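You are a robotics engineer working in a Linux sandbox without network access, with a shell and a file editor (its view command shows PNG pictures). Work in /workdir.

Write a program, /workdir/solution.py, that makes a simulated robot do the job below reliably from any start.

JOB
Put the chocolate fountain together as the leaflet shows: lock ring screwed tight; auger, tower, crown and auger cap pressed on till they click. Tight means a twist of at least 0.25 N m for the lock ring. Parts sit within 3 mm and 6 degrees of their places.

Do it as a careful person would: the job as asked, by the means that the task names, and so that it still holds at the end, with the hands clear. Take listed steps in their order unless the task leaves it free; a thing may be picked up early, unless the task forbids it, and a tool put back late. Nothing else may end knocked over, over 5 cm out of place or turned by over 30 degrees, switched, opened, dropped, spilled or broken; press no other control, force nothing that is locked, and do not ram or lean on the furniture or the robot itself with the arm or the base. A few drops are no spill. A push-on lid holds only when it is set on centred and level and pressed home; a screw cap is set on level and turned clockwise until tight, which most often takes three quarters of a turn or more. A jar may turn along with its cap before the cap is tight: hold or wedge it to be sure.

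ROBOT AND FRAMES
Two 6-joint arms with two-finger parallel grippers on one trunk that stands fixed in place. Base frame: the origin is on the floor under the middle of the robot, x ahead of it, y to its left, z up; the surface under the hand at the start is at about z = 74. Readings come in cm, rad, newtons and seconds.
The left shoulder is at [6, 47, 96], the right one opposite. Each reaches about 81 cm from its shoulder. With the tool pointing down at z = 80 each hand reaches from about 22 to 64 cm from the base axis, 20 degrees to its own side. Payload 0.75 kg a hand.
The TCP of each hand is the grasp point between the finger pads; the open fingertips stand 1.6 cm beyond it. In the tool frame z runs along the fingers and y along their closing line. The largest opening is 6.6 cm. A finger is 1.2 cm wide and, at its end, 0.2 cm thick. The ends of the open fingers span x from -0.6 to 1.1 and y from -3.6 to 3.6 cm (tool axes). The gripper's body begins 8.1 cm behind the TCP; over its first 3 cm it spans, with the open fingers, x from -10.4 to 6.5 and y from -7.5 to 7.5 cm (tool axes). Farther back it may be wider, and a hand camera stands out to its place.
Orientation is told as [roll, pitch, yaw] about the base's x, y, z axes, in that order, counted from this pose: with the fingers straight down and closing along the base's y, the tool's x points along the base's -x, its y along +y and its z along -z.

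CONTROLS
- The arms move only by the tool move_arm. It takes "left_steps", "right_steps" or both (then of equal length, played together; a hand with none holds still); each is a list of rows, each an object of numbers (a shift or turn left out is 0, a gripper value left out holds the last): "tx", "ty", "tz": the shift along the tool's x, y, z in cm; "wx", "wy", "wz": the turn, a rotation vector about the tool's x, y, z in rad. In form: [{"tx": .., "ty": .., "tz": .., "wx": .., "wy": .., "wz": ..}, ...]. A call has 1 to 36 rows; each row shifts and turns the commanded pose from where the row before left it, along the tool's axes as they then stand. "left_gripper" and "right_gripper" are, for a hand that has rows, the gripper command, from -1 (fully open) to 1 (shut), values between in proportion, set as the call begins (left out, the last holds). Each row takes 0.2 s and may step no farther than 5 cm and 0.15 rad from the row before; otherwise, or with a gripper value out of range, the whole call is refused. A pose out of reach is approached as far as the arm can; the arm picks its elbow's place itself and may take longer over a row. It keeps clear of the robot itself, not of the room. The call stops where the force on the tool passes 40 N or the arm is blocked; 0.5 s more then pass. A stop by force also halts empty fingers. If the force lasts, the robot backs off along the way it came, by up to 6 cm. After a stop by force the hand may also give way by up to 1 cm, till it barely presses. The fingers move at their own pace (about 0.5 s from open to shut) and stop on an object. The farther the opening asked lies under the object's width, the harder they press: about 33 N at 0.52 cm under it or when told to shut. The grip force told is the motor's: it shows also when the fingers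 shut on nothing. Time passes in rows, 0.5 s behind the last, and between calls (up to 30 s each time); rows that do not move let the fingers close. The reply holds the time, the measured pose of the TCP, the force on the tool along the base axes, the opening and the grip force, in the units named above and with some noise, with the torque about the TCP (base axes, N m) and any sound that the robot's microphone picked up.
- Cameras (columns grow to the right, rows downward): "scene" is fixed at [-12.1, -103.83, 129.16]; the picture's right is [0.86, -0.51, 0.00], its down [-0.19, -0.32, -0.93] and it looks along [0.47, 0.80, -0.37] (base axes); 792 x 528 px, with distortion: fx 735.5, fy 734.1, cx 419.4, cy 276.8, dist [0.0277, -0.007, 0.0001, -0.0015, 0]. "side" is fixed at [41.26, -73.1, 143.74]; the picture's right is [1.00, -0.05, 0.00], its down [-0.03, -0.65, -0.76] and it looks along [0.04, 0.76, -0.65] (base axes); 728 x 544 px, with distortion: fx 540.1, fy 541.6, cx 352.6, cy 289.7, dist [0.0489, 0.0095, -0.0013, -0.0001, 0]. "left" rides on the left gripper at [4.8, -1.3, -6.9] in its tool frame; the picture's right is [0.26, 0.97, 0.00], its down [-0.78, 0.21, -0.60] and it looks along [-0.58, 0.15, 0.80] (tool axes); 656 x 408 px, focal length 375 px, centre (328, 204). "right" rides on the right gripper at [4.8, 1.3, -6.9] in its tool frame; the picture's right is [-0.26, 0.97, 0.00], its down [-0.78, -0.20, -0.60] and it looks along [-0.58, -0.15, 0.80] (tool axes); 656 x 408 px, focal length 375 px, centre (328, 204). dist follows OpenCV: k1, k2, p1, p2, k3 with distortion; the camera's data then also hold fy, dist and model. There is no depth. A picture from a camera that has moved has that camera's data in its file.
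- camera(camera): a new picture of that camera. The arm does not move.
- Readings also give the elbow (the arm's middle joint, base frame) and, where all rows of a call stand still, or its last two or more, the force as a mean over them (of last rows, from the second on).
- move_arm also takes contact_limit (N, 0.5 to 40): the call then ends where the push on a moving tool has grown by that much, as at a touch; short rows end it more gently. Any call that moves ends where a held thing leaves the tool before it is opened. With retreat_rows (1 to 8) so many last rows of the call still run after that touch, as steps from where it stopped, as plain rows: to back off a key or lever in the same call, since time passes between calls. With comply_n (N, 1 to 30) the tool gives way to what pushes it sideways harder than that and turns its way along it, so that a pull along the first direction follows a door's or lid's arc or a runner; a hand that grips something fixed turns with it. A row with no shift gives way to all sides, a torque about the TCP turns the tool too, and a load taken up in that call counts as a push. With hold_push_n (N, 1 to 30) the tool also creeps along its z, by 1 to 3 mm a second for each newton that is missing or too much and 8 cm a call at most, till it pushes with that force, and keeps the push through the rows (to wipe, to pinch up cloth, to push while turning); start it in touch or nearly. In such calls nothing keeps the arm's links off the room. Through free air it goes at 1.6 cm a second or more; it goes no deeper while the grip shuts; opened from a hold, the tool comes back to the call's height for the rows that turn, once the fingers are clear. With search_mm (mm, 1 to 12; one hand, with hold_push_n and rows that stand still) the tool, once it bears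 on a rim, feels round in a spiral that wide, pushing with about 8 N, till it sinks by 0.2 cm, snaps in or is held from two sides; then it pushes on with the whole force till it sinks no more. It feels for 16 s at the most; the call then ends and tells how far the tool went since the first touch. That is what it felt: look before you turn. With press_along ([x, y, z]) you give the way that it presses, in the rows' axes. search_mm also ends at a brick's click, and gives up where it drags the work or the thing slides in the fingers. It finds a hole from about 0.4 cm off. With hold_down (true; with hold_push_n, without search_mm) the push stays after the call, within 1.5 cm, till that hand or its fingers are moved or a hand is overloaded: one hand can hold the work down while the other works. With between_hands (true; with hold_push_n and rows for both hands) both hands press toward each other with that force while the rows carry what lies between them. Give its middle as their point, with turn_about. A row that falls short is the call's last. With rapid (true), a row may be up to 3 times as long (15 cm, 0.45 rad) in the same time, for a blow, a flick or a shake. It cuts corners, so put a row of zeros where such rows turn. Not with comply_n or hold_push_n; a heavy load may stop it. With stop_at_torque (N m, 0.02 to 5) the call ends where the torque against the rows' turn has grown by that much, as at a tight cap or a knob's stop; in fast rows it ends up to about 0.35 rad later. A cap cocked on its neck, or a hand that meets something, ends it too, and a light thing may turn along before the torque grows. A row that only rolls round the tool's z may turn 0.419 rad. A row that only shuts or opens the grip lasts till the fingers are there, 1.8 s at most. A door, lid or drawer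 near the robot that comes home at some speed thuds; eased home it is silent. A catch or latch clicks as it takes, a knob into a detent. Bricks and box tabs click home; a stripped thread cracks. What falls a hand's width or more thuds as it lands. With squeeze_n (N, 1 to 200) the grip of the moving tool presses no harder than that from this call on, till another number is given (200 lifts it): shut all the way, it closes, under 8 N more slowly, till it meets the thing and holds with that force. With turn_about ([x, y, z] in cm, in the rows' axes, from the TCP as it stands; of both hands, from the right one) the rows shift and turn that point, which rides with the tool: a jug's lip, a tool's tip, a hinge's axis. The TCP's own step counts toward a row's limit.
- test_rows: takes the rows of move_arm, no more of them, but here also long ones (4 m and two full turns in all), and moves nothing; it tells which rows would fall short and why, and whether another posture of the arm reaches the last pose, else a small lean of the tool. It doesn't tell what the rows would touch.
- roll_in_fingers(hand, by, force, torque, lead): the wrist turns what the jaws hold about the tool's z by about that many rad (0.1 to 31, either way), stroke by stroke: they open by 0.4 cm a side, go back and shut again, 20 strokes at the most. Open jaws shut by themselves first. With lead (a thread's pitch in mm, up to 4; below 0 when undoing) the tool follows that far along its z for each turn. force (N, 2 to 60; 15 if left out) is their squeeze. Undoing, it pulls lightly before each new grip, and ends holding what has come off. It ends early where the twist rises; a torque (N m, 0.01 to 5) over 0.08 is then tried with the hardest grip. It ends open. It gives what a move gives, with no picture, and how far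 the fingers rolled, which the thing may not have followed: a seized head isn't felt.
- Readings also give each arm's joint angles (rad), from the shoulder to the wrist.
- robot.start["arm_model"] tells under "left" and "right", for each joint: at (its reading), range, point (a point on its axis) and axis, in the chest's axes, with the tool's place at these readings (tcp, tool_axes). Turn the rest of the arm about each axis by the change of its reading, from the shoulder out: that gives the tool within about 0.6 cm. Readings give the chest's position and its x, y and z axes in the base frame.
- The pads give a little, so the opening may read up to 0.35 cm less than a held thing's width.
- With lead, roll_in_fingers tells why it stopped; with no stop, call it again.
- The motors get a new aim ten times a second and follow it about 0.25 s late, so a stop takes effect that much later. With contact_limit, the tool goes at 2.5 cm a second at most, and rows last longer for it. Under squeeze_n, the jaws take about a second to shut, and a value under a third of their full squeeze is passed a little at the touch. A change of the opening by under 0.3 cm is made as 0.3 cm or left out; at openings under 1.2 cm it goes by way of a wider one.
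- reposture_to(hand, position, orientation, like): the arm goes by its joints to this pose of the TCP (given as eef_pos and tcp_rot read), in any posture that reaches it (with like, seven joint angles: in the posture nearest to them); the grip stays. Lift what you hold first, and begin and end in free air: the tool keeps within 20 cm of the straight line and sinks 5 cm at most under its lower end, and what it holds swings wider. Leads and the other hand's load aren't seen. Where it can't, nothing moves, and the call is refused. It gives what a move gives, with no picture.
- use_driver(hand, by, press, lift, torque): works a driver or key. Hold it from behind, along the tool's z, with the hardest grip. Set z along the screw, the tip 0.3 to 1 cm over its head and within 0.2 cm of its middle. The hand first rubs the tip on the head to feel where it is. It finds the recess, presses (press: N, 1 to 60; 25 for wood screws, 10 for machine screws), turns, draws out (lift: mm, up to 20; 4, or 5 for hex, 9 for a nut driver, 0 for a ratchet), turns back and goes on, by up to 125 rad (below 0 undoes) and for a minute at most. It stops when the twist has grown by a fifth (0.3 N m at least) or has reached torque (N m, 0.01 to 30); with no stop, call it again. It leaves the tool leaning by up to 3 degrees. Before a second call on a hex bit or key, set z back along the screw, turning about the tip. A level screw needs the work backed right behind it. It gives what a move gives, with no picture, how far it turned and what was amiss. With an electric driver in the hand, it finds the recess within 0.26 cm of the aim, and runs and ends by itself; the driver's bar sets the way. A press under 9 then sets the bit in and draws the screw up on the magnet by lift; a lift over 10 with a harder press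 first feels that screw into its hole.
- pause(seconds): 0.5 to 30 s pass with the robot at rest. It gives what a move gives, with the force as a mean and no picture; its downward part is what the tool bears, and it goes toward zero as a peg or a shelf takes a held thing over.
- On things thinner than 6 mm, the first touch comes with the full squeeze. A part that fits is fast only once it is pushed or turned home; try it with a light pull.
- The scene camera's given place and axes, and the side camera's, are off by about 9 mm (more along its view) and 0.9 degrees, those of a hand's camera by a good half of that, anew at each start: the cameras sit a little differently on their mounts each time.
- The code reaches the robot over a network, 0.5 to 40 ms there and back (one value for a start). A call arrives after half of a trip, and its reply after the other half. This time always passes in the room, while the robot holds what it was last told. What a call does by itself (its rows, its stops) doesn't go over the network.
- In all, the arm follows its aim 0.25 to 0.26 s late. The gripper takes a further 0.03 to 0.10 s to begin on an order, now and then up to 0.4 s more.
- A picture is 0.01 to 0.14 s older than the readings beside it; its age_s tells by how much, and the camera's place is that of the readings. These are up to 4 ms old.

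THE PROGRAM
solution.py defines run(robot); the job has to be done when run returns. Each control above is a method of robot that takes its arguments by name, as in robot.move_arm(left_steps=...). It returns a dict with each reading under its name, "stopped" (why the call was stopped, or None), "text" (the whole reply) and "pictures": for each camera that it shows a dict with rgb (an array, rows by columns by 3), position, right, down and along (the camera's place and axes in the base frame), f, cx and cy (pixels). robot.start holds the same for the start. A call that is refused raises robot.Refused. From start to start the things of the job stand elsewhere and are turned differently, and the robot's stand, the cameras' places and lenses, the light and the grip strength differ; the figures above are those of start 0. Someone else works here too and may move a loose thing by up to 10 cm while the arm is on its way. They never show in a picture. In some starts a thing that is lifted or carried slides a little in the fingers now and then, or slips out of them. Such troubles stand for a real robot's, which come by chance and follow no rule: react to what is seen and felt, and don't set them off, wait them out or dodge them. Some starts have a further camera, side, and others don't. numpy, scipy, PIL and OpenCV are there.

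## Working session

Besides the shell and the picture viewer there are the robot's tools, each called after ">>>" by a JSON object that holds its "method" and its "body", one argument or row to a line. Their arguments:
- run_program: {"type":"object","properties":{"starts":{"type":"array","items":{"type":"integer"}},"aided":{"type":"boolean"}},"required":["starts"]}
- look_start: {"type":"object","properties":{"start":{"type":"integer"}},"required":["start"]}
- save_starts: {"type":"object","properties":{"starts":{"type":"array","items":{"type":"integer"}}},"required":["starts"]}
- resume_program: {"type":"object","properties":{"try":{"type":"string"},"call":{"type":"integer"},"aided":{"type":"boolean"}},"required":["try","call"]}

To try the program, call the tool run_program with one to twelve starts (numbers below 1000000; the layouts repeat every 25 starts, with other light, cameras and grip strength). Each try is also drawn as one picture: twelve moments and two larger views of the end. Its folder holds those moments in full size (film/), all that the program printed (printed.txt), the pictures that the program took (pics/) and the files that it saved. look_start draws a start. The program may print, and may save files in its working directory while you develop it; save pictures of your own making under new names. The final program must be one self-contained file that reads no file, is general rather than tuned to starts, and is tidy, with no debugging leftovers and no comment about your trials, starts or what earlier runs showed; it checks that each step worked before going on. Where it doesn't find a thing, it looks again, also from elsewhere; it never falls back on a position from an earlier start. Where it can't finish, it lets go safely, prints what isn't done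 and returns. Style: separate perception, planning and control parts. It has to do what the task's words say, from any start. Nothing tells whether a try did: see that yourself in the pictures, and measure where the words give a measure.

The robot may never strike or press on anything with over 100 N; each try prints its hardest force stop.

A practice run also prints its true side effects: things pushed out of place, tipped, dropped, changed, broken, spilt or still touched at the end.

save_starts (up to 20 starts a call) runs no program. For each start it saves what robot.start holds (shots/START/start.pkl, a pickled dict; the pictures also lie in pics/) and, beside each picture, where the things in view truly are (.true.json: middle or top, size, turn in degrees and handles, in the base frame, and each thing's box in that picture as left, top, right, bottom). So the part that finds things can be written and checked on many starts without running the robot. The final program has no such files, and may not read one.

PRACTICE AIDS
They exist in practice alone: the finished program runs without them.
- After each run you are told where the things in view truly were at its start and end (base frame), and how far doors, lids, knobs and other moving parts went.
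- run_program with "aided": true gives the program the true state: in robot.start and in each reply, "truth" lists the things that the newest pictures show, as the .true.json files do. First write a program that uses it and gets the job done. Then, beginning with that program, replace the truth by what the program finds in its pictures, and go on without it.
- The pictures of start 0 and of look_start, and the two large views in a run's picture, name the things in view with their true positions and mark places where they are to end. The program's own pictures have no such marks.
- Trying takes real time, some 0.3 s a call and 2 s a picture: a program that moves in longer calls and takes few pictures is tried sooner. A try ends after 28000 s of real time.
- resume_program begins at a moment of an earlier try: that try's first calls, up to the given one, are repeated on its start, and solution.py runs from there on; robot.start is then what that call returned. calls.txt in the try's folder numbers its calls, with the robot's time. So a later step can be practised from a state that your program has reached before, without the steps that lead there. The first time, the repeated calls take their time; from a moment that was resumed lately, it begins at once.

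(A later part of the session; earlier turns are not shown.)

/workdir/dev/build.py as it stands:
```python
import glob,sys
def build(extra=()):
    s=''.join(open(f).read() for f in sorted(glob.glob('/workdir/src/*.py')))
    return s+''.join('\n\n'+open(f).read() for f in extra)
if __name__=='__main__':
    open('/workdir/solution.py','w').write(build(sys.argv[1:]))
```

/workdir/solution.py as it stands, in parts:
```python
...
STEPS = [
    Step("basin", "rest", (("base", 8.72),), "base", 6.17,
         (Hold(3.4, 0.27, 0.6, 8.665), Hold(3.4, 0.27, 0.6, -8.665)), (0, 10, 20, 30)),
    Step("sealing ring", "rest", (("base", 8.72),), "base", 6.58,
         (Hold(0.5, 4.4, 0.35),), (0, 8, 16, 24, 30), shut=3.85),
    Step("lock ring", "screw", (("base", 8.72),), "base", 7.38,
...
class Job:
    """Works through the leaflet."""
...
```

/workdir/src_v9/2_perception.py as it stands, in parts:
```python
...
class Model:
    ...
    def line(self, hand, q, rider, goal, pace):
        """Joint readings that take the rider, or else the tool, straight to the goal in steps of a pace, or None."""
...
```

>>> {"method": "run_program", "body": {
  "starts": [33,37,40,41,42,43,44,45,46,47,48,49]
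}}

```text
start 33: the program ran to its end; ended at 678 s after 683 calls; force stops 0; side effects: none; picture: runs/050_start33/film.png
truly, at the start (base frame, cm): fountain base middle [52.5, 6.1, 79.0], turned 165.0 degrees; fountain basin middle [35.7, 43.6, 76.0], turned 105.0 degrees; sealing ring middle [32.7, 0.5, 74.4], turned 149.0 degrees; large tier middle [36.9, -13.6, 75.8], turned 177.0 degrees; medium tier middle [54.4, -13.8, 75.5], turned 35.0 degrees; small tier middle [32.8, -30.7, 75.3], turned -126.0 degrees; lock ring middle [38.0, 9.9, 74.7], turned 28.0 degrees; auger middle [51.0, 40.6, 82.8], turned 88.0 degrees; fountain tower middle [65.4, -32.3, 76.2], turned -47.0 degrees; fountain crown middle [49.3, -27.0, 75.3], turned -135.0 degrees; auger cap middle [55.8, 26.1, 74.9], turned -54.0 degrees
truly, at the end (base frame, cm): fountain base middle [51.9, 5.9, 79.0], turned 158.0 degrees; fountain basin middle [51.8, 5.9, 82.2], turned 54.0 degrees; sealing ring middle [51.8, 5.9, 81.0], turned 156.0 degrees; large tier middle [51.9, 5.9, 86.5], turned 165.0 degrees; medium tier middle [51.8, 5.9, 90.2], turned 55.0 degrees; small tier middle [51.9, 5.9, 93.7], turned 15.0 degrees; lock ring middle [51.9, 5.9, 82.1], turned 9.0 degrees; auger middle [51.9, 5.9, 90.9], turned 60.0 degrees; fountain tower middle [51.9, 5.9, 89.6], turned -136.0 degrees; fountain crown middle [51.9, 5.9, 96.7], turned -116.0 degrees; auger cap middle [51.9, 5.9, 99.1], turned -65.0 degrees; basket slat middle [43.5, -45.7, 76.4], turned 0.0 degrees; basket slat middle [43.5, -48.9, 76.4], turned 0.0 degrees; basket slat middle [43.5, -52.1, 76.4], turned 0.0 degrees; slat block middle [43.5, -50.5, 74.9], turned -90.0 degrees; basket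 slat middle [43.5, -55.3, 76.4], turned 0.0 degrees
medium tier: the medium tier is not where it was
The fountain is put together.

start 37: the program ran to its end; ended at 703 s after 651 calls; force stops 0; side effects: none; picture: runs/050_start37/film.png
truly, at the start (base frame, cm): fountain base middle [43.9, 13.7, 79.0], turned 79.0 degrees; fountain basin middle [36.8, 33.7, 76.0], turned 95.0 degrees; sealing ring middle [57.5, 24.7, 74.4], turned -82.0 degrees; large tier middle [34.5, -8.3, 75.8], turned 81.0 degrees; medium tier middle [54.8, -11.3, 75.5], turned -12.0 degrees; small tier middle [32.7, -33.5, 75.3], turned 95.0 degrees; lock ring middle [59.2, 6.9, 74.7], turned -48.0 degrees; auger middle [64.6, 32.4, 82.8], turned 102.0 degrees; fountain tower middle [64.4, -27.1, 76.2], turned 170.0 degrees; fountain crown middle [42.5, -27.9, 75.3], turned -128.0 degrees; auger cap middle [51.5, 27.0, 74.9], turned -155.0 degrees; auger block middle [64.6, 32.4, 74.9], turned -78.0 degrees
truly, at the end (base frame, cm): fountain base middle [43.8, 13.7, 79.0], turned 78.0 degrees; fountain basin middle [43.8, 13.8, 82.2], turned 88.0 degrees; sealing ring middle [43.9, 13.7, 81.0], turned -122.0 degrees; large tier middle [43.8, 13.7, 86.5], turned 66.0 degrees; medium tier middle [43.8, 13.7, 90.2], turned 18.0 degrees; small tier middle [43.8, 13.7, 93.7], turned -118.0 degrees; lock ring middle [43.8, 13.7, 82.1], turned -50.0 degrees; auger middle [43.8, 13.7, 90.9], turned 77.0 degrees; fountain tower middle [43.8, 13.7, 89.6], turned -122.0 degrees; fountain crown middle [43.8, 13.7, 96.7], turned -99.0 degrees; auger cap middle [43.8, 13.7, 99.1], turned -130.0 degrees; basket slat middle [43.5, -45.7, 76.4], turned 0.0 degrees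; basket slat middle [43.5, -48.9, 76.4], turned 0.0 degrees; basket slat middle [43.5, -52.1, 76.4], turned 0.0 degrees; slat block middle [43.5, -50.5, 74.9], turned -90.0 degrees; basket slat middle [43.5, -55.3, 76.4], turned 0.0 degrees
The fountain is put together.

start 40: the program ran to its end; ended at 706 s after 708 calls; force stops 0; side effects: none; picture: runs/050_start40/film.png
truly, at the start (base frame, cm): fountain base middle [54.2, -1.8, 79.0], turned -93.0 degrees; fountain basin middle [44.9, 21.0, 76.0], turned 73.0 degrees; sealing ring middle [34.7, 2.1, 74.4], turned -30.0 degrees; large tier middle [34.7, -15.6, 75.8], turned -74.0 degrees; medium tier middle [66.8, -27.2, 75.5], turned 39.0 degrees; small tier middle [32.5, -31.3, 75.3], turned -80.0 degrees; lock ring middle [55.3, 43.3, 74.7], turned 117.0 degrees; auger middle [47.1, 40.8, 82.8], turned 83.0 degrees; fountain tower middle [49.5, -36.2, 76.2], turned 1.0 degrees; fountain crown middle [50.8, -16.1, 75.3], turned 80.0 degrees; auger cap middle [35.3, 40.6, 74.9], turned -73.0 degrees; basket slat middle [43.5, -45.7, 76.4], turned 0.0 degrees
truly, at the end (base frame, cm): fountain base middle [54.2, -1.9, 79.0], turned -93.0 degrees; fountain basin middle [54.1, -1.9, 82.2], turned 54.0 degrees; sealing ring middle [54.1, -1.9, 81.0], turned -48.0 degrees; large tier middle [54.2, -1.9, 86.5], turned -106.0 degrees; medium tier middle [54.2, -1.9, 90.2], turned 65.0 degrees; small tier middle [54.2, -1.9, 93.7], turned 53.0 degrees; lock ring middle [54.2, -1.9, 82.1], turned 170.0 degrees; auger middle [54.2, -1.9, 90.9], turned 54.0 degrees; fountain tower middle [54.2, -1.9, 89.6], turned -137.0 degrees; fountain crown middle [54.2, -1.9, 96.7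], turned 91.0 degrees; auger cap middle [54.2, -1.9, 99.1], turned 137.0 degrees; basket slat middle [43.5, -45.7, 76.4], turned 0.0 degrees; basket slat middle [43.5, -48.9, 76.4], turned 0.0 degrees; basket slat middle [43.5, -52.1, 76.4], turned 0.0 degrees; auger block middle [47.0, 40.8, 74.9], turned -97.0 degrees; slat block middle [43.5, -50.5, 74.9], turned -90.0 degrees
lock ring: the lock ring is not where it was
The fountain is put together.

start 41: the program ran to its end; ended at 623 s after 621 calls; force stops 0; side effects: none; picture: runs/050_start41/film.png
truly, at the start (base frame, cm): fountain base middle [50.8, 8.5, 79.0], turned 7.0 degrees; fountain basin middle [37.0, 31.0, 76.0], turned 80.0 degrees; sealing ring middle [51.9, 33.0, 74.4], turned -147.0 degrees; large tier middle [34.0, -16.0, 75.8], turned 99.0 degrees; medium tier middle [51.0, -9.3, 75.5], turned 9.0 degrees; small tier middle [38.1, -36.2, 75.3], turned -11.0 degrees; lock ring middle [56.8, 41.7, 74.7], turned -162.0 degrees; auger middle [47.7, 46.2, 82.8], turned 78.0 degrees; fountain tower middle [48.7, -30.7, 76.2], turned 89.0 degrees; fountain crown middle [35.9, -1.8, 75.3], turned 67.0 degrees; auger cap middle [32.4, 12.8, 74.9], turned -1.0 degrees; fountain leaflet middle [71.7, -0.9, 87.3], turned -93.0 degrees; auger block middle [47.7, 46.2, 74.9], turned -102.0 degrees
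truly, at the end (base frame, cm): fountain base middle [48.8, 7.6, 79.0], turned -10.0 degrees; fountain basin middle [48.8, 7.7, 82.2], turned 48.0 degrees; sealing ring middle [48.8, 7.6, 81.0], turned 158.0 degrees; large tier middle [48.9, 7.6, 86.5], turned 75.0 degrees; medium tier middle [48.8, 7.6, 90.2], turned 16.0 degrees; small tier middle [48.8, 7.7, 93.7], turned 146.0 degrees; lock ring middle [48.8, 7.6, 82.1], turned 43.0 degrees; auger middle [48.8, 7.6, 90.9], turned 36.0 degrees; fountain tower middle [48.8, 7.6, 89.6], turned -128.0 degrees; fountain crown middle [48.8, 7.6, 96.7], turned 39.0 degrees; auger cap middle [48.8, 7.6, 99.1], turned 18.0 degrees; basket slat middle [43.5, -45.7, 76.4], turned 0.0 degrees; basket slat middle [43.5, -48.9, 76.4], turned 0.0 degrees; basket slat middle [43.5, -52.1, 76.4], turned 0.0 degrees; slat block middle [43.5, -50.5, 74.9], turned -90.0 degrees; basket slat middle [43.5, -55.3, 76.4], turned 0.0 degrees
The fountain is put together.

start 42: the program ran to its end; ended at 660 s after 643 calls; force stops 0; side effects: none; picture: runs/050_start42/film.png
truly, at the start (base frame, cm): fountain base middle [34.1, 8.0, 79.0], turned -10.0 degrees; fountain basin middle [36.8, 40.5, 76.0], turned -176.0 degrees; sealing ring middle [57.1, 30.1, 74.4], turned 104.0 degrees; large tier middle [39.1, -13.0, 75.8], turned 99.0 degrees; medium tier middle [52.7, 6.7, 75.5], turned 103.0 degrees; small tier middle [34.9, -29.1, 75.3], turned -113.0 degrees; lock ring middle [34.4, 24.3, 74.7], turned -76.0 degrees; auger middle [60.1, 43.4, 82.8], turned 54.0 degrees; fountain tower middle [52.1, -29.0, 76.2], turned -23.0 degrees; fountain crown middle [52.4, -14.3, 75.3], turned -93.0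 degrees; auger cap middle [49.2, 43.8, 74.9], turned 102.0 degrees; basket slat middle [43.5, -40.7, 76.4], turned 0.0 degrees; auger block middle [60.1, 43.4, 74.9], turned -126.0 degrees
truly, at the end (base frame, cm): fountain base middle [34.1, 8.1, 79.0], turned -12.0 degrees; fountain basin middle [34.1, 8.2, 82.2], turned 159.0 degrees; sealing ring middle [34.1, 8.1, 81.0], turned 67.0 degrees; large tier middle [34.0, 8.1, 86.5], turned 118.0 degrees; medium tier middle [34.1, 8.0, 90.2], turned 137.0 degrees; small tier middle [34.1, 8.1, 93.7], turned -100.0 degrees; lock ring middle [34.1, 8.1, 82.1], turned -91.0 degrees; auger middle [34.1, 8.1, 90.9], turned 10.0 degrees; fountain tower middle [34.1, 8.1, 89.6], turned -108.0 degrees; fountain crown middle [34.1, 8.1, 96.7], turned -64.0 degrees; auger cap middle [34.1, 8.1, 99.1], turned 59.0 degrees; basket slat middle [43.5, -40.7, 76.4], turned 0.0 degrees; basket slat middle [43.5, -43.9, 76.4], turned 0.0 degrees; basket slat middle [43.5, -47.1, 76.4], turned 0.0 degrees; basket slat middle [43.5, -50.3, 76.4], turned 0.0 degrees; slat block middle [43.5, -45.5, 74.9], turned -90.0 degrees
The fountain is put together.

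start 43: the program ran to its end; ended at 767 s after 758 calls; force stops 0; side effects: none; picture: runs/050_start43/film.png
truly, at the start (base frame, cm): fountain base middle [53.0, 9.7, 79.0], turned 29.0 degrees; fountain basin middle [41.3, 38.0, 76.0], turned -93.0 degrees; sealing ring middle [59.2, 24.5, 74.4], turned 93.0 degrees; large tier middle [42.0, -13.4, 75.8], turned 108.0 degrees; medium tier middle [62.6, -7.4, 75.5], turned 90.0 degrees; small tier middle [35.3, -29.3, 75.3], turned 167.0 degrees; lock ring middle [36.2, 8.4, 74.7], turned -67.0 degrees; auger middle [60.0, 49.1, 82.8], turned 101.0 degrees; fountain tower middle [64.7, -23.1, 76.2], turned 87.0 degrees; fountain crown middle [56.9, -18.7, 75.3], turned -1.0 degrees; auger cap middle [47.5, 50.4, 74.9], turned -109.0 degrees; basket slat middle [48.5, -50.3, 76.4], turned 0.0 degrees; basket slat middle [48.5, -47.1, 76.4], turned 0.0 degrees; basket slat middle [48.5, -43.9, 76.4], turned 0.0 degrees; slat block middle [48.5, -45.5, 74.9], turned -90.0 degrees; basket slat middle [48.5, -40.7, 76.4], turned 0.0 degrees
truly, at the end (base frame, cm): fountain base middle [52.9, 9.7, 79.0], turned 29.0 degrees; fountain basin middle [52.9, 9.7, 82.2], turned -110.0 degrees; sealing ring middle [52.9, 9.7, 81.0], turned 119.0 degrees; large tier middle [53.0, 9.7, 86.5], turned 129.0 degrees; medium tier middle [53.0, 9.7, 90.2], turned 158.0 degrees; small tier middle [53.0, 9.6, 93.7], turned 67.0 degrees; lock ring middle [52.9, 9.7, 82.1], turned -88.0 degrees; auger middle [52.9, 9.7, 90.9], turned 61.0 degrees; fountain tower middle [52.9, 9.7, 89.6], turned -105.0 degrees; fountain crown middle [52.9, 9.7, 96.7], turned 41.0 degrees; auger cap middle [52.9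, 9.7, 99.1], turned -157.0 degrees; basket slat middle [48.5, -40.7, 76.4], turned 0.0 degrees; basket slat middle [48.5, -43.9, 76.4], turned 0.0 degrees; basket slat middle [48.5, -47.1, 76.4], turned 0.0 degrees; basket slat middle [48.5, -50.3, 76.4], turned 0.0 degrees; slat block middle [48.5, -45.5, 74.9], turned -90.0 degrees
medium tier: the medium tier needs another grip to reach its seat
small tier: the small tier needs another grip to reach its seat
crown: the crown needs another grip to reach its seat
The fountain is put together.

start 44: the program ran to its end; ended at 731 s after 733 calls; force stops 0; side effects: none; picture: runs/050_start44/film.png
truly, at the start (base frame, cm): fountain base middle [53.8, 7.2, 79.0], turned 103.0 degrees; fountain basin middle [36.5, 44.7, 76.0], turned 104.0 degrees; sealing ring middle [51.6, 24.9, 74.4], turned -144.0 degrees; large tier middle [35.2, -4.8, 75.8], turned 95.0 degrees; medium tier middle [50.3, -15.9, 75.5], turned -76.0 degrees; small tier middle [36.0, -21.2, 75.3], turned 157.0 degrees; lock ring middle [36.0, 9.2, 74.7], turned -71.0 degrees; auger middle [54.0, 41.4, 82.8], turned 104.0 degrees; fountain tower middle [69.7, -19.8, 76.2], turned -25.0 degrees; fountain crown middle [41.4, -36.8, 75.3], turned 178.0 degrees; auger cap middle [28.9, 17.1, 74.9], turned -71.0 degrees; basket slat middle [43.5, -45.7, 76.4], turned 0.0 degrees; basket slat middle [43.5, -48.9, 76.4], turned 0.0 degrees
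truly, at the end (base frame, cm): fountain base middle [53.5, 7.2, 79.0], turned 104.0 degrees; fountain basin middle [53.5, 7.3, 82.2], turned 71.0 degrees; sealing ring middle [53.5, 7.3, 81.0], turned -157.0 degrees; large tier middle [53.6, 7.2, 86.5], turned 129.0 degrees; medium tier middle [53.5, 7.3, 90.2], turned -73.0 degrees; small tier middle [53.6, 7.2, 93.7], turned -153.0 degrees; lock ring middle [53.5, 7.2, 82.1], turned -73.0 degrees; auger middle [53.5, 7.2, 90.9], turned 64.0 degrees; fountain tower middle [53.5, 7.2, 89.6], turned -142.0 degrees; fountain crown middle [53.5, 7.2, 96.7], turned -132.0 degrees; auger cap middle [53.5, 7.2, 99.1], turned 40.0 degrees; basket slat middle [43.5, -45.7, 76.4], turned 0.0 degrees; basket slat middle [43.5, -48.9, 76.4], turned 0.0 degrees; basket slat middle [43.5, -52.1, 76.4], turned 0.0 degrees; slat block middle [43.5, -50.5, 74.9], turned -90.0 degrees; basket slat middle [43.5, -55.3, 76.4], turned 0.0 degrees
tower: the tower needs another grip to reach its seat
small tier: the small tier needs another grip to reach its seat
The fountain is put together.

start 45: the program ran to its end; ended at 730 s after 712 calls; force stops 0; side effects: none; picture: runs/050_start45/film.png
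truly, at the start (base frame, cm): fountain base middle [48.8, 12.1, 79.0], turned -83.0 degrees; fountain basin middle [38.9, 32.4, 76.0], turned 89.0 degrees; sealing ring middle [66.3, 36.2, 74.4], turned -19.0 degrees; large tier middle [36.0, -6.6, 75.8], turned 100.0 degrees; medium tier middle [54.4, -5.7, 75.5], turned -11.0 degrees; small tier middle [30.5, -22.7, 75.3], turned 4.0 degrees; lock ring middle [46.0, 52.4, 74.7], turned 155.0 degrees; auger middle [58.7, 44.6, 82.8], turned 107.0 degrees; fountain tower middle [49.8, -23.6, 76.2], turned 79.0 degrees; fountain crown middle [33.4, 7.1, 75.3], turned -62.0 degrees; auger cap middle [28.4, 45.4, 74.9], turned -1.0 degrees; auger block middle [58.7, 44.6, 74.9], turned -73.0 degrees; fountain leaflet middle [76.8, 4.4, 87.3], turned -94.0 degrees; basket slat middle [43.5, -40.7, 76.4], turned 0.0 degrees
truly, at the end (base frame, cm): fountain base middle [48.6, 12.3, 79.0], turned -93.0 degrees; fountain basin middle [48.5, 12.3, 82.2], turned 64.0 degrees; sealing ring middle [48.5, 12.3, 81.0], turned -109.0 degrees; large tier middle [48.6, 12.3, 86.5], turned 60.0 degrees; medium tier middle [48.6, 12.3, 90.2], turned -4.0 degrees; small tier middle [48.6, 12.3, 93.7], turned 130.0 degrees; lock ring middle [48.6, 12.3, 82.1], turned 85.0 degrees; auger middle [48.6, 12.3, 90.9], turned 66.0 degrees; fountain tower middle [48.6, 12.3, 89.6], turned -125.0 degrees; fountain crown middle [48.6, 12.3, 96.7], turned -41.0 degrees; auger cap middle [48.6, 12.3, 99.1], turned 95.0 degrees; basket slat middle [43.5, -40.7, 76.4], turned 0.0 degrees; basket slat middle [43.5, -43.9, 76.4], turned 0.0 degrees; basket slat middle [43.5, -47.1, 76.4], turned 0.0 degrees; basket slat middle [43.5, -50.3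, 76.4], turned 0.0 degrees; slat block middle [43.5, -45.5, 74.9], turned -90.0 degrees
small tier: the small tier needs another grip to reach its seat
crown: the crown is not where it was
The fountain is put together.

start 46: the program ran to its end; ended at 714 s after 714 calls; force stops 0; side effects: none; picture: runs/050_start46/film.png
truly, at the start (base frame, cm): fountain base middle [52.9, 1.1, 79.0], turned -4.0 degrees; fountain basin middle [39.6, 24.7, 76.0], turned -24.0 degrees; sealing ring middle [56.6, 17.7, 74.4], turned -39.0 degrees; large tier middle [35.2, -7.6, 75.8], turned 88.0 degrees; medium tier middle [63.5, -35.5, 75.5], turned -107.0 degrees; small tier middle [38.4, -35.1, 75.3], turned 125.0 degrees; lock ring middle [69.3, 36.3, 74.7], turned -98.0 degrees; auger middle [51.6, 42.7, 82.8], turned 73.0 degrees; fountain tower middle [52.4, -23.7, 76.2], turned -6.0 degrees; fountain crown middle [30.7, -22.5, 75.3], turned -14.0 degrees; auger cap middle [44.0, 42.8, 74.9], turned -67.0 degrees; auger block middle [51.6, 42.7, 74.9], turned -107.0 degrees
truly, at the end (base frame, cm): fountain base middle [52.5, 0.9, 79.0], turned -12.0 degrees; fountain basin middle [52.6, 1.0, 82.2], turned -40.0 degrees; sealing ring middle [52.6, 1.0, 81.0], turned -40.0 degrees; large tier middle [52.6, 0.9, 86.5], turned 120.0 degrees; medium tier middle [52.6, 0.9, 90.2], turned -60.0 degrees; small tier middle [52.6, 1.0, 93.7], turned 157.0 degrees; lock ring middle [52.5, 0.9, 82.1], turned -140.0 degrees; auger middle [52.5, 0.9, 90.9], turned 29.0 degrees; fountain tower middle [52.5, 0.9, 89.6], turned -126.0 degrees; fountain crown middle [52.5, 0.9, 96.7], turned -59.0 degrees; auger cap middle [52.5, 0.9, 99.1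], turned -115.0 degrees; basket slat middle [43.5, -45.7, 76.4], turned 0.0 degrees; basket slat middle [43.5, -48.9, 76.4], turned 0.0 degrees; basket slat middle [43.5, -52.1, 76.4], turned 0.0 degrees; slat block middle [43.5, -50.5, 74.9], turned -90.0 degrees; basket slat middle [43.5, -55.3, 76.4], turned 0.0 degrees
The fountain is put together.

start 47: the program ran to its end; ended at 727 s after 673 calls; force stops 0; side effects: none; picture: runs/050_start47/film.png
truly, at the start (base frame, cm): fountain base middle [38.6, 6.8, 79.0], turned -109.0 degrees; fountain basin middle [36.5, 30.2, 76.0], turned 89.0 degrees; sealing ring middle [53.3, 21.4, 74.4], turned 145.0 degrees; large tier middle [35.1, -16.1, 75.8], turned 12.0 degrees; medium tier middle [54.8, -14.5, 75.5], turned 95.0 degrees; small tier middle [44.4, -31.3, 75.3], turned -115.0 degrees; lock ring middle [33.6, 50.0, 74.7], turned -14.0 degrees; auger middle [50.4, 39.7, 82.8], turned 82.0 degrees; fountain tower middle [70.3, -22.8, 76.2], turned 12.0 degrees; fountain crown middle [53.1, 5.7, 75.3], turned 93.0 degrees; auger cap middle [53.4, 30.8, 74.9], turned -37.0 degrees; auger block middle [50.4, 39.7, 74.9], turned -98.0 degrees
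truly, at the end (base frame, cm): fountain base middle [38.5, 6.7, 79.0], turned -113.0 degrees; fountain basin middle [38.5, 6.8, 82.2], turned 57.0 degrees; sealing ring middle [38.6, 6.8, 81.0], turned 112.0 degrees; large tier middle [38.5, 6.7, 86.5], turned -83.0 degrees; medium tier middle [38.5, 6.8, 90.2], turned 123.0 degrees; small tier middle [38.5, 6.7, 93.7], turned -70.0 degrees; lock ring middle [38.5, 6.7, 82.1], turned -84.0 degrees; auger middle [38.5, 6.7, 90.9], turned 37.0 degrees; fountain tower middle [38.5, 6.7, 89.6], turned -119.0 degrees; fountain crown middle [38.5, 6.7, 96.7], turned 138.0 degrees; auger cap middle [38.5, 6.7, 99.1], turned -91.0 degrees; basket slat middle [43.5, -45.7, 76.4], turned 0.0 degrees; basket slat middle [43.5, -48.9, 76.4], turned 0.0 degrees; basket slat middle [43.5, -52.1, 76.4], turned 0.0 degrees; slat block middle [43.5, -50.5, 74.9], turned -90.0 degrees; basket slat middle [43.5, -55.3, 76.4], turned 0.0 degrees
sealing ring: the sealing ring has slipped out of the fingers
tower: the tower needs another grip to reach its seat
medium tier: the medium tier has slipped out of the fingers
The fountain is put together.

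start 48: the program ran to its end; ended at 643 s after 647 calls; force stops 0; side effects: none; picture: runs/050_start48/film.png
truly, at the start (base frame, cm): fountain base middle [46.9, 8.7, 79.0], turned -78.0 degrees; fountain basin middle [37.1, 33.9, 76.0], turned 173.0 degrees; sealing ring middle [32.4, 15.1, 74.4], turned 120.0 degrees; large tier middle [35.2, -17.3, 75.8], turned 75.0 degrees; medium tier middle [58.7, -13.0, 75.5], turned 17.0 degrees; small tier middle [35.9, -34.1, 75.3], turned -149.0 degrees; lock ring middle [52.5, 29.6, 74.7], turned 31.0 degrees; auger middle [54.5, 42.7, 82.8], turned 107.0 degrees; fountain tower middle [61.8, -29.3, 76.2], turned 37.0 degrees; fountain crown middle [46.8, -32.5, 75.3], turned -132.0 degrees; auger cap middle [54.5, 52.6, 74.9], turned -160.0 degrees; auger block middle [54.5, 42.7, 74.9], turned -73.0 degrees
truly, at the end (base frame, cm): fountain base middle [46.8, 8.8, 79.0], turned -78.0 degrees; fountain basin middle [46.7, 8.8, 82.2], turned 149.0 degrees; sealing ring middle [46.8, 8.8, 81.0], turned 137.0 degrees; large tier middle [46.8, 8.8, 86.5], turned 53.0 degrees; medium tier middle [46.8, 8.7, 90.2], turned 41.0 degrees; small tier middle [46.8, 8.8, 93.7], turned -5.0 degrees; lock ring middle [46.8, 8.8, 82.1], turned 2.0 degrees; auger middle [46.8, 8.8, 90.9], turned 68.0 degrees; fountain tower middle [46.8, 8.8, 89.6], turned -115.0 degrees; fountain crown middle [46.8, 8.8, 96.7], turned -91.0 degrees; auger cap middle [46.8, 8.8, 99.1], turned 152.0 degrees; basket slat middle [43.5, -45.7, 76.4], turned 0.0 degrees; basket slat middle [43.5, -48.9, 76.4], turned 0.0 degrees; basket slat middle [43.5, -52.1, 76.4], turned 0.0 degrees; slat block middle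 [43.5, -50.5, 74.9], turned -90.0 degrees; basket slat middle [43.5, -55.3, 76.4], turned 0.0 degrees
The fountain is put together.

start 49: the program ran to its end; ended at 675 s after 651 calls; force stops 0; side effects: none; picture: runs/050_start49/film.png
truly, at the start (base frame, cm): fountain base middle [35.2, 13.0, 79.0], turned 179.0 degrees; fountain basin middle [46.6, 33.9, 76.0], turned 92.0 degrees; sealing ring middle [61.2, 35.3, 74.4], turned 17.0 degrees; large tier middle [36.3, -5.8, 75.8], turned 107.0 degrees; medium tier middle [53.1, -5.7, 75.5], turned -97.0 degrees; small tier middle [35.8, -25.3, 75.3], turned 9.0 degrees; lock ring middle [48.5, 16.3, 74.7], turned 170.0 degrees; auger middle [47.3, 55.2, 82.8], turned 60.0 degrees; fountain tower middle [53.3, -22.5, 76.2], turned 64.0 degrees; fountain crown middle [55.5, 7.4, 75.3], turned -88.0 degrees; auger cap middle [66.5, 51.8, 74.9], turned 117.0 degrees
truly, at the end (base frame, cm): fountain base middle [35.2, 13.1, 79.0], turned 178.0 degrees; fountain basin middle [35.2, 13.1, 82.2], turned 63.0 degrees; sealing ring middle [35.2, 13.1, 81.0], turned -16.0 degrees; large tier middle [35.2, 13.1, 86.5], turned 111.0 degrees; medium tier middle [35.2, 13.1, 90.2], turned -76.0 degrees; small tier middle [35.2, 13.0, 93.7], turned 149.0 degrees; lock ring middle [35.2, 13.1, 82.1], turned -111.0 degrees; auger middle [35.2, 13.1, 90.9], turned 2.0 degrees; fountain tower middle [35.2, 13.1, 89.6], turned -109.0 degrees; fountain crown middle [35.2, 13.1, 96.7], turned -61.0 degrees; auger cap middle [35.2, 13.1, 99.1], turned 67.0 degrees; basket slat middle [43.5, -38.9, 76.4], turned 0.0 degrees; basket slat middle [43.5, -42.1, 76.4], turned 0.0 degrees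; basket slat middle [43.5, -35.7, 76.4], turned 0.0 degrees; basket slat middle [43.5, -45.3, 76.4], turned 0.0 degrees; slat block middle [43.5, -40.5, 74.9], turned -90.0 degrees
sealing ring: the sealing ring has slipped out of the fingers
The fountain is put together.
```

View /workdir/runs/050_start41/film.png

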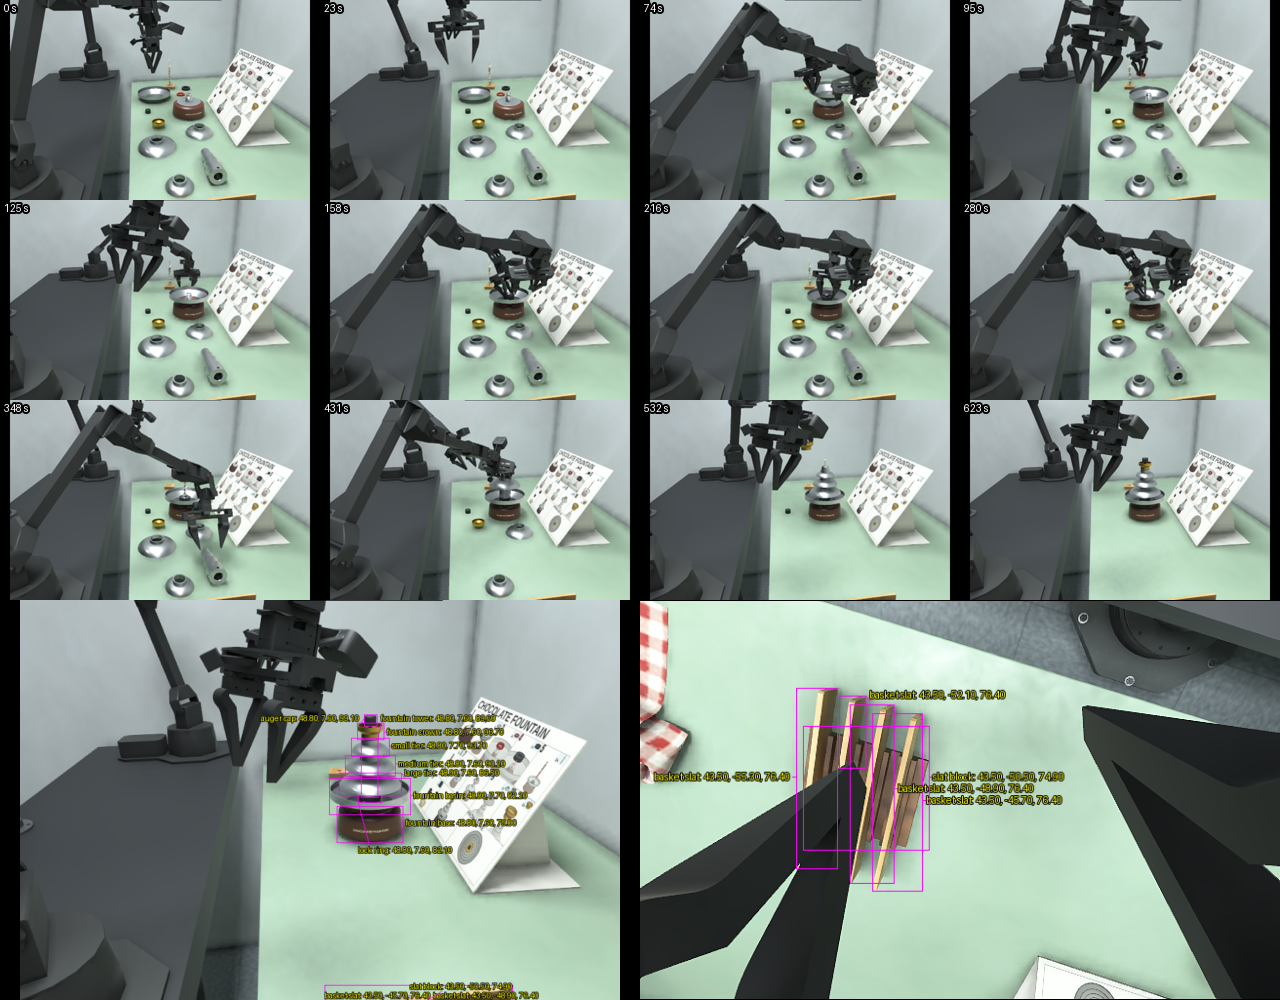

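```bash
cd /workdir/runs; ls 050_start41 050_start41/film; sed -n 40,130p 050_start41/calls.txt | cut -c1-150; for s in 33 37 40 41 42 43 44 45 46 47 48 49; do echo -n "$s: "; grep -c -i "click" 050_start$s/calls.txt; done
```

```text
050_start41:
calls.txt
film
film.png
pics
printed.txt
solution.py

050_start41/film:
00_0s.png
01_23s.png
02_74s.png
03_95s.png
04_125s.png
05_158s.png
06_216s.png
07_280s.png
08_348s.png
09_431s.png
10_532s.png
11_623s.png
40 60.5 s camera
41 61.7 s move_arm
42 61.7 s camera
43 62.8 s move_arm
44 64.3 s move_arm
45 64.3 s camera
46 66.4 s reposture_to
47 67.8 s reposture_to
48 67.8 s camera
49 67.9 s camera
50 70.2 s reposture_to
51 70.2 s camera
52 70.3 s camera
53 71.3 s move_arm
54 71.4 s camera
55 71.5 s camera
56 71.7 s camera
57 71.8 s camera
58 72.7 s move_arm
59 73.8 s move_arm
60 73.8 s camera
61 73.9 s camera
62 74.1 s camera
63 74.9 s move_arm
64 76.3 s move_arm
65 76.3 s camera
66 76.5 s camera
67 77.9 s move_arm
68 77.9 s camera
69 78.0 s camera
70 79.1 s move_arm
71 80.8 s move_arm
72 80.8 s camera
73 80.9 s camera
74 84.3 s reposture_to
75 85.2 s move_arm
76 86.5 s reposture_to
77 87.9 s reposture_to
78 87.9 s camera
79 89.1 s move_arm
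80 89.1 s camera
81 90.3 s move_arm
82 90.3 s camera
83 91.1 s move_arm
84 92.2 s move_arm
85 93.8 s move_arm
86 93.8 s camera
87 95.4 s reposture_to
88 96.5 s reposture_to
89 96.6 s camera
90 96.7 s camera
91 99.0 s reposture_to
92 99.1 s camera
93 99.2 s camera
94 100.2 s move_arm
95 100.3 s camera
96 100.4 s camera
97 102.8 s reposture_to
98 103.8 s reposture_to
99 103.8 s camera
100 104.0 s camera
101 105.4 s move_arm
102 105.4 s camera
103 105.5 s camera
104 105.7 s camera
105 106.5 s move_arm
106 107.2 s move_arm
107 108.6 s move_arm
108 108.6 s camera
109 108.7 s camera
110 110.2 s move_arm
111 110.2 s camera
112 110.4 s camera
113 111.4 s move_arm
114 113.1 s move_arm
115 113.1 s camera
116 113.3 s camera
117 117.5 s reposture_to
118 118.2 s move_arm
119 119.3 s reposture_to
120 121.4 s reposture_to
121 121.4 s camera
122 122.6 s move_arm
123 122.6 s camera
124 123.4 s move_arm
125 124.5 s move_arm
126 124.5 s camera
127 126.1 s move_arm
128 127.6 s move_arm
129 127.6 s camera
130 130.2 s reposture_to
33: 0
37: 0
40: 0
41: 0
42: 0
43: 0
44: 0
45: 0
46: 0
47: 0
48: 0
49: 0
```

```bash
cd /workdir/dev; cat > h5.py <<'EOF'
import cv2,glob,numpy as np
ims=[]
for f in sorted(glob.glob('/workdir/runs/050_start41/film/*.png')):
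    im=cv2.imread(f); h,w=im.shape[:2]; x,y=int(w*.59),int(h*.53); r=int(w*.1)
    c=cv2.resize(im[y-r:y+r,x-r:x+r],(260,260),interpolation=cv2.INTER_CUBIC)
    for k in (60,200): cv2.line(c,(k,0),(k,260),(255,0,255))
    cv2.putText(c,f.split('_')[-1][:-4],(3,255),0,.6,(0,0,255),2); ims.append(c)
cv2.imwrite('base_creep41.png',np.vstack([np.hstack(ims[i:i+4]) for i in (0,4,8)]))
EOF
python h5.py
```

```text
(no output)
```

View /workdir/dev/base_creep41.png

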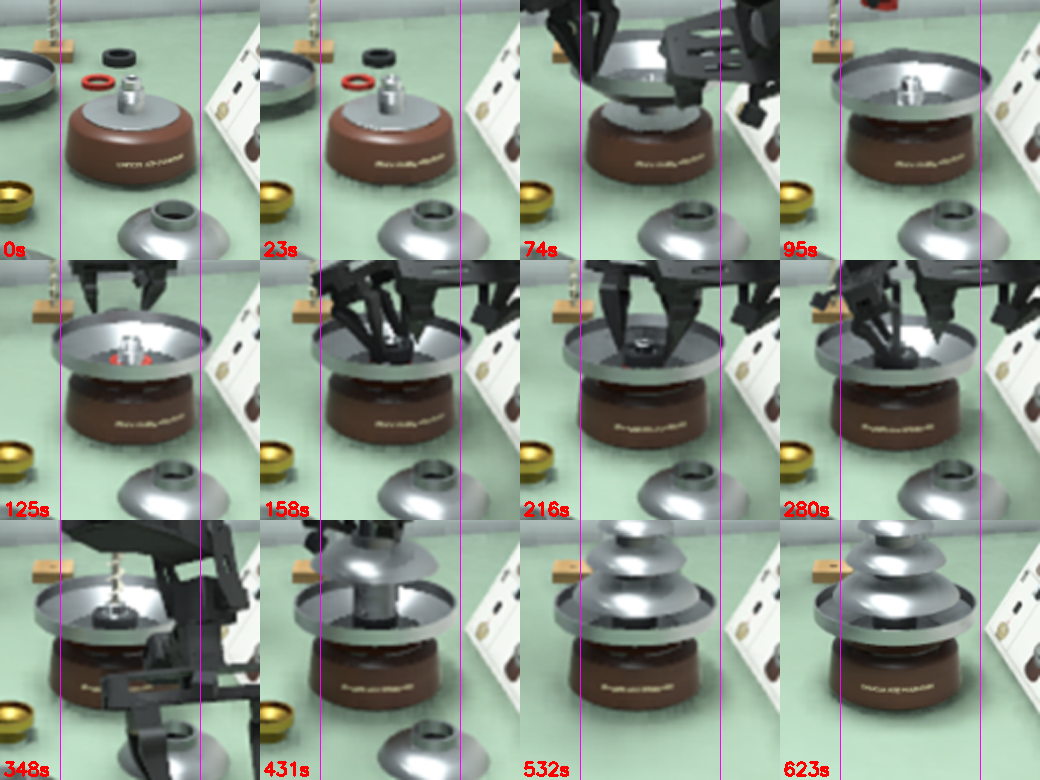

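```bash
cd /workdir/dev; cp /workdir/solution.py /workdir/dev/final_v9.py; cat > /tmp/upto.py <<'EOF'
_acc=Job.accomplish
Job.accomplish=lambda s,action,step,*a: _acc(s,action,step,*a) if a[0]<3 or STEPS.index(step)<=2 else False
EOF
python build.py rec.py /tmp/upto.py; tail -3 /workdir/solution.py | cut -c1-120
```

```text
_acc=Job.accomplish
Job.accomplish=lambda s,action,step,*a: _acc(s,action,step,*a) if a[0]<3 or STEPS.index(step)<=2 else False
```

>>> {"method": "run_program", "body": {
  "starts": [41,16,21,45],
  "aided": true
}}

```text
start 41: the program ran to its end; ended at 299 s after 253 calls; force stops 0; side effects: none; picture: runs/051_start41/film.png
truly, at the start (base frame, cm): fountain base middle [50.8, 8.5, 79.0], turned 7.0 degrees; fountain basin middle [37.0, 31.0, 76.0], turned 80.0 degrees; sealing ring middle [51.9, 33.0, 74.4], turned -147.0 degrees; large tier middle [34.0, -16.0, 75.8], turned 99.0 degrees; medium tier middle [51.0, -9.3, 75.5], turned 9.0 degrees; small tier middle [38.1, -36.2, 75.3], turned -11.0 degrees; lock ring middle [56.8, 41.7, 74.7], turned -162.0 degrees; auger middle [47.7, 46.2, 82.8], turned 78.0 degrees; fountain tower middle [48.7, -30.7, 76.2], turned 89.0 degrees; fountain crown middle [35.9, -1.8, 75.3], turned 67.0 degrees; auger cap middle [32.4, 12.8, 74.9], turned -1.0 degrees; fountain leaflet middle [71.7, -0.9, 87.3], turned -93.0 degrees; auger block middle [47.7, 46.2, 74.9], turned -102.0 degrees
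truly, at the end (base frame, cm): fountain base middle [50.8, 8.9, 79.0], turned 12.0 degrees; fountain basin middle [50.8, 8.9, 82.2], turned 67.0 degrees; sealing ring middle [50.8, 8.9, 81.0], turned 178.0 degrees; large tier middle [34.0, -16.0, 75.8], turned 99.0 degrees; medium tier middle [51.0, -9.3, 75.5], turned 9.0 degrees; small tier middle [38.1, -36.2, 75.3], turned -11.0 degrees; lock ring middle [50.8, 8.9, 82.1], turned 66.0 degrees; auger middle [47.7, 46.2, 82.8], turned 78.0 degrees; fountain tower middle [48.7, -30.7, 76.2], turned 89.0 degrees; fountain crown middle [35.9, -1.8, 75.3], turned 67.0 degrees; auger cap middle [32.4, 12.8, 74.9], turned -1.0 degrees; fountain leaflet middle [71.7, -0.9, 87.3], turned -93.0 degrees; auger block middle [47.7, 46.2, 74.9], turned -102.0 degrees; basket slat middle [43.5, -45.7, 76.4], turned 0.0 degrees; basket slat middle [43.5, -48.9, 76.4], turned 0.0 degrees
Not put on: auger, tower, large tier, medium tier, small tier, crown, auger cap

start 16: the program ran to its end; ended at 307 s after 253 calls; force stops 0; side effects: none; picture: runs/051_start16/film.png
truly, at the start (base frame, cm): fountain base middle [50.8, 8.5, 79.0], turned 7.0 degrees; fountain basin middle [37.0, 31.0, 76.0], turned 80.0 degrees; sealing ring middle [51.9, 33.0, 74.4], turned -147.0 degrees; large tier middle [34.0, -16.0, 75.8], turned 99.0 degrees; medium tier middle [51.0, -9.3, 75.5], turned 9.0 degrees; small tier middle [38.1, -36.2, 75.3], turned -11.0 degrees; lock ring middle [56.8, 41.7, 74.7], turned -162.0 degrees; auger middle [47.7, 46.2, 82.8], turned 78.0 degrees; fountain tower middle [48.7, -30.7, 76.2], turned 89.0 degrees; fountain crown middle [35.9, -1.8, 75.3], turned 67.0 degrees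; auger cap middle [32.4, 12.8, 74.9], turned -1.0 degrees
truly, at the end (base frame, cm): fountain base middle [50.5, 8.3, 79.0], turned 4.0 degrees; fountain basin middle [50.5, 8.4, 82.2], turned 60.0 degrees; sealing ring middle [50.5, 8.4, 81.0], turned 171.0 degrees; large tier middle [34.0, -16.0, 75.8], turned 99.0 degrees; medium tier middle [51.0, -9.3, 75.5], turned 9.0 degrees; small tier middle [38.1, -36.2, 75.3], turned -11.0 degrees; lock ring middle [50.5, 8.3, 82.1], turned 55.0 degrees; auger middle [47.7, 46.2, 82.8], turned 78.0 degrees; fountain tower middle [48.7, -30.7, 76.2], turned 89.0 degrees; fountain crown middle [35.9, -1.8, 75.3], turned 67.0 degrees; auger cap middle [32.4, 12.8, 74.9], turned -1.0 degrees; fountain leaflet middle [71.7, -0.9, 87.3], turned -93.0 degrees; basket slat middle [43.5, -45.7, 76.4], turned 0.0 degrees; auger block middle [47.7, 46.2, 74.9], turned -102.0 degrees; basket slat middle [43.5, -48.9, 76.4], turned 0.0 degrees
Not put on: auger, tower, large tier, medium tier, small tier, crown, auger cap

start 21: the program ran to its end; ended at 348 s after 313 calls; force stops 0; side effects: none; picture: runs/051_start21/film.png
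truly, at the start (base frame, cm): fountain base middle [52.9, 1.1, 79.0], turned -4.0 degrees; fountain basin middle [39.6, 24.7, 76.0], turned -24.0 degrees; sealing ring middle [56.6, 17.8, 74.4], turned -39.0 degrees; large tier middle [35.2, -7.6, 75.8], turned 88.0 degrees; medium tier middle [63.5, -35.5, 75.5], turned -107.0 degrees; small tier middle [38.4, -35.1, 75.3], turned 125.0 degrees; lock ring middle [69.3, 36.3, 74.7], turned -98.0 degrees; auger middle [51.6, 42.8, 82.8], turned 73.0 degrees; fountain tower middle [52.4, -23.7, 76.2], turned -6.0 degrees; fountain crown middle [30.7, -22.5, 75.3], turned -14.0 degrees; auger cap middle [44.0, 42.8, 74.9], turned -67.0 degrees; auger block middle [51.6, 42.8, 74.9], turned -107.0 degrees
truly, at the end (base frame, cm): fountain base middle [52.7, 0.9, 79.0], turned -7.0 degrees; fountain basin middle [52.7, 1.0, 82.2], turned -33.0 degrees; sealing ring middle [52.7, 1.0, 81.0], turned -35.0 degrees; large tier middle [35.2, -7.6, 75.8], turned 88.0 degrees; medium tier middle [63.5, -35.5, 75.5], turned -107.0 degrees; small tier middle [38.4, -35.1, 75.3], turned 125.0 degrees; lock ring middle [52.7, 0.9, 82.1], turned -139.0 degrees; auger middle [51.6, 42.8, 82.8], turned 73.0 degrees; fountain tower middle [52.4, -23.7, 76.2], turned -6.0 degrees; fountain crown middle [30.7, -22.5, 75.3], turned -14.0 degrees; auger cap middle [44.0, 42.8, 74.9], turned -67.0 degrees; fountain leaflet middle [75.3, 4.3, 87.3], turned -89.0 degrees; basket slat middle [43.5, -45.7, 76.4], turned 0.0 degrees; basket slat middle [43.5, -48.9, 76.4], turned 0.0 degrees; auger block middle [51.6, 42.8, 74.9], turned -107.0 degrees; slat block middle [43.5, -50.5, 74.9], turned -90.0 degrees
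Not put on: auger, tower, large tier, medium tier, small tier, crown, auger cap

start 45: the program ran to its end; ended at 290 s after 237 calls; force stops 0; side effects: none; picture: runs/051_start45/film.png
truly, at the start (base frame, cm): fountain base middle [48.8, 12.1, 79.0], turned -83.0 degrees; fountain basin middle [38.9, 32.4, 76.0], turned 89.0 degrees; sealing ring middle [66.3, 36.2, 74.4], turned -19.0 degrees; large tier middle [36.0, -6.6, 75.8], turned 100.0 degrees; medium tier middle [54.4, -5.7, 75.5], turned -11.0 degrees; small tier middle [30.5, -22.7, 75.3], turned 4.0 degrees; lock ring middle [46.0, 52.4, 74.7], turned 155.0 degrees; auger middle [58.7, 44.6, 82.8], turned 107.0 degrees; fountain tower middle [49.8, -23.6, 76.2], turned 79.0 degrees; fountain crown middle [33.4, 7.1, 75.3], turned -62.0 degrees; auger cap middle [28.4, 45.4, 74.9], turned -1.0 degrees; auger block middle [58.7, 44.6, 74.9], turned -73.0 degrees; fountain leaflet middle [76.8, 4.4, 87.3], turned -94.0 degrees; basket slat middle [43.5, -40.7, 76.4], turned 0.0 degrees
truly, at the end (base frame, cm): fountain base middle [48.6, 12.1, 79.0], turned -87.0 degrees; fountain basin middle [48.6, 12.1, 82.2], turned 59.0 degrees; sealing ring middle [48.6, 12.2, 81.0], turned -94.0 degrees; large tier middle [36.0, -6.6, 75.8], turned 100.0 degrees; medium tier middle [54.4, -5.7, 75.5], turned -11.0 degrees; small tier middle [30.5, -22.7, 75.3], turned 4.0 degrees; lock ring middle [48.6, 12.1, 82.1], turned 94.0 degrees; auger middle [58.7, 44.6, 82.8], turned 107.0 degrees; fountain tower middle [49.8, -23.6, 76.2], turned 79.0 degrees; fountain crown middle [33.4, 7.1, 75.3], turned -62.0 degrees; auger cap middle [28.4, 45.4, 74.9], turned -1.0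 degrees; fountain leaflet middle [76.8, 4.4, 87.3], turned -94.0 degrees; auger block middle [58.7, 44.6, 74.9], turned -73.0 degrees; basket slat middle [43.5, -40.7, 76.4], turned 0.0 degrees; basket slat middle [43.5, -43.9, 76.4], turned 0.0 degrees; slat block middle [43.5, -45.5, 74.9], turned -90.0 degrees
Not put on: auger, tower, large tier, medium tier, small tier, crown, auger cap
```

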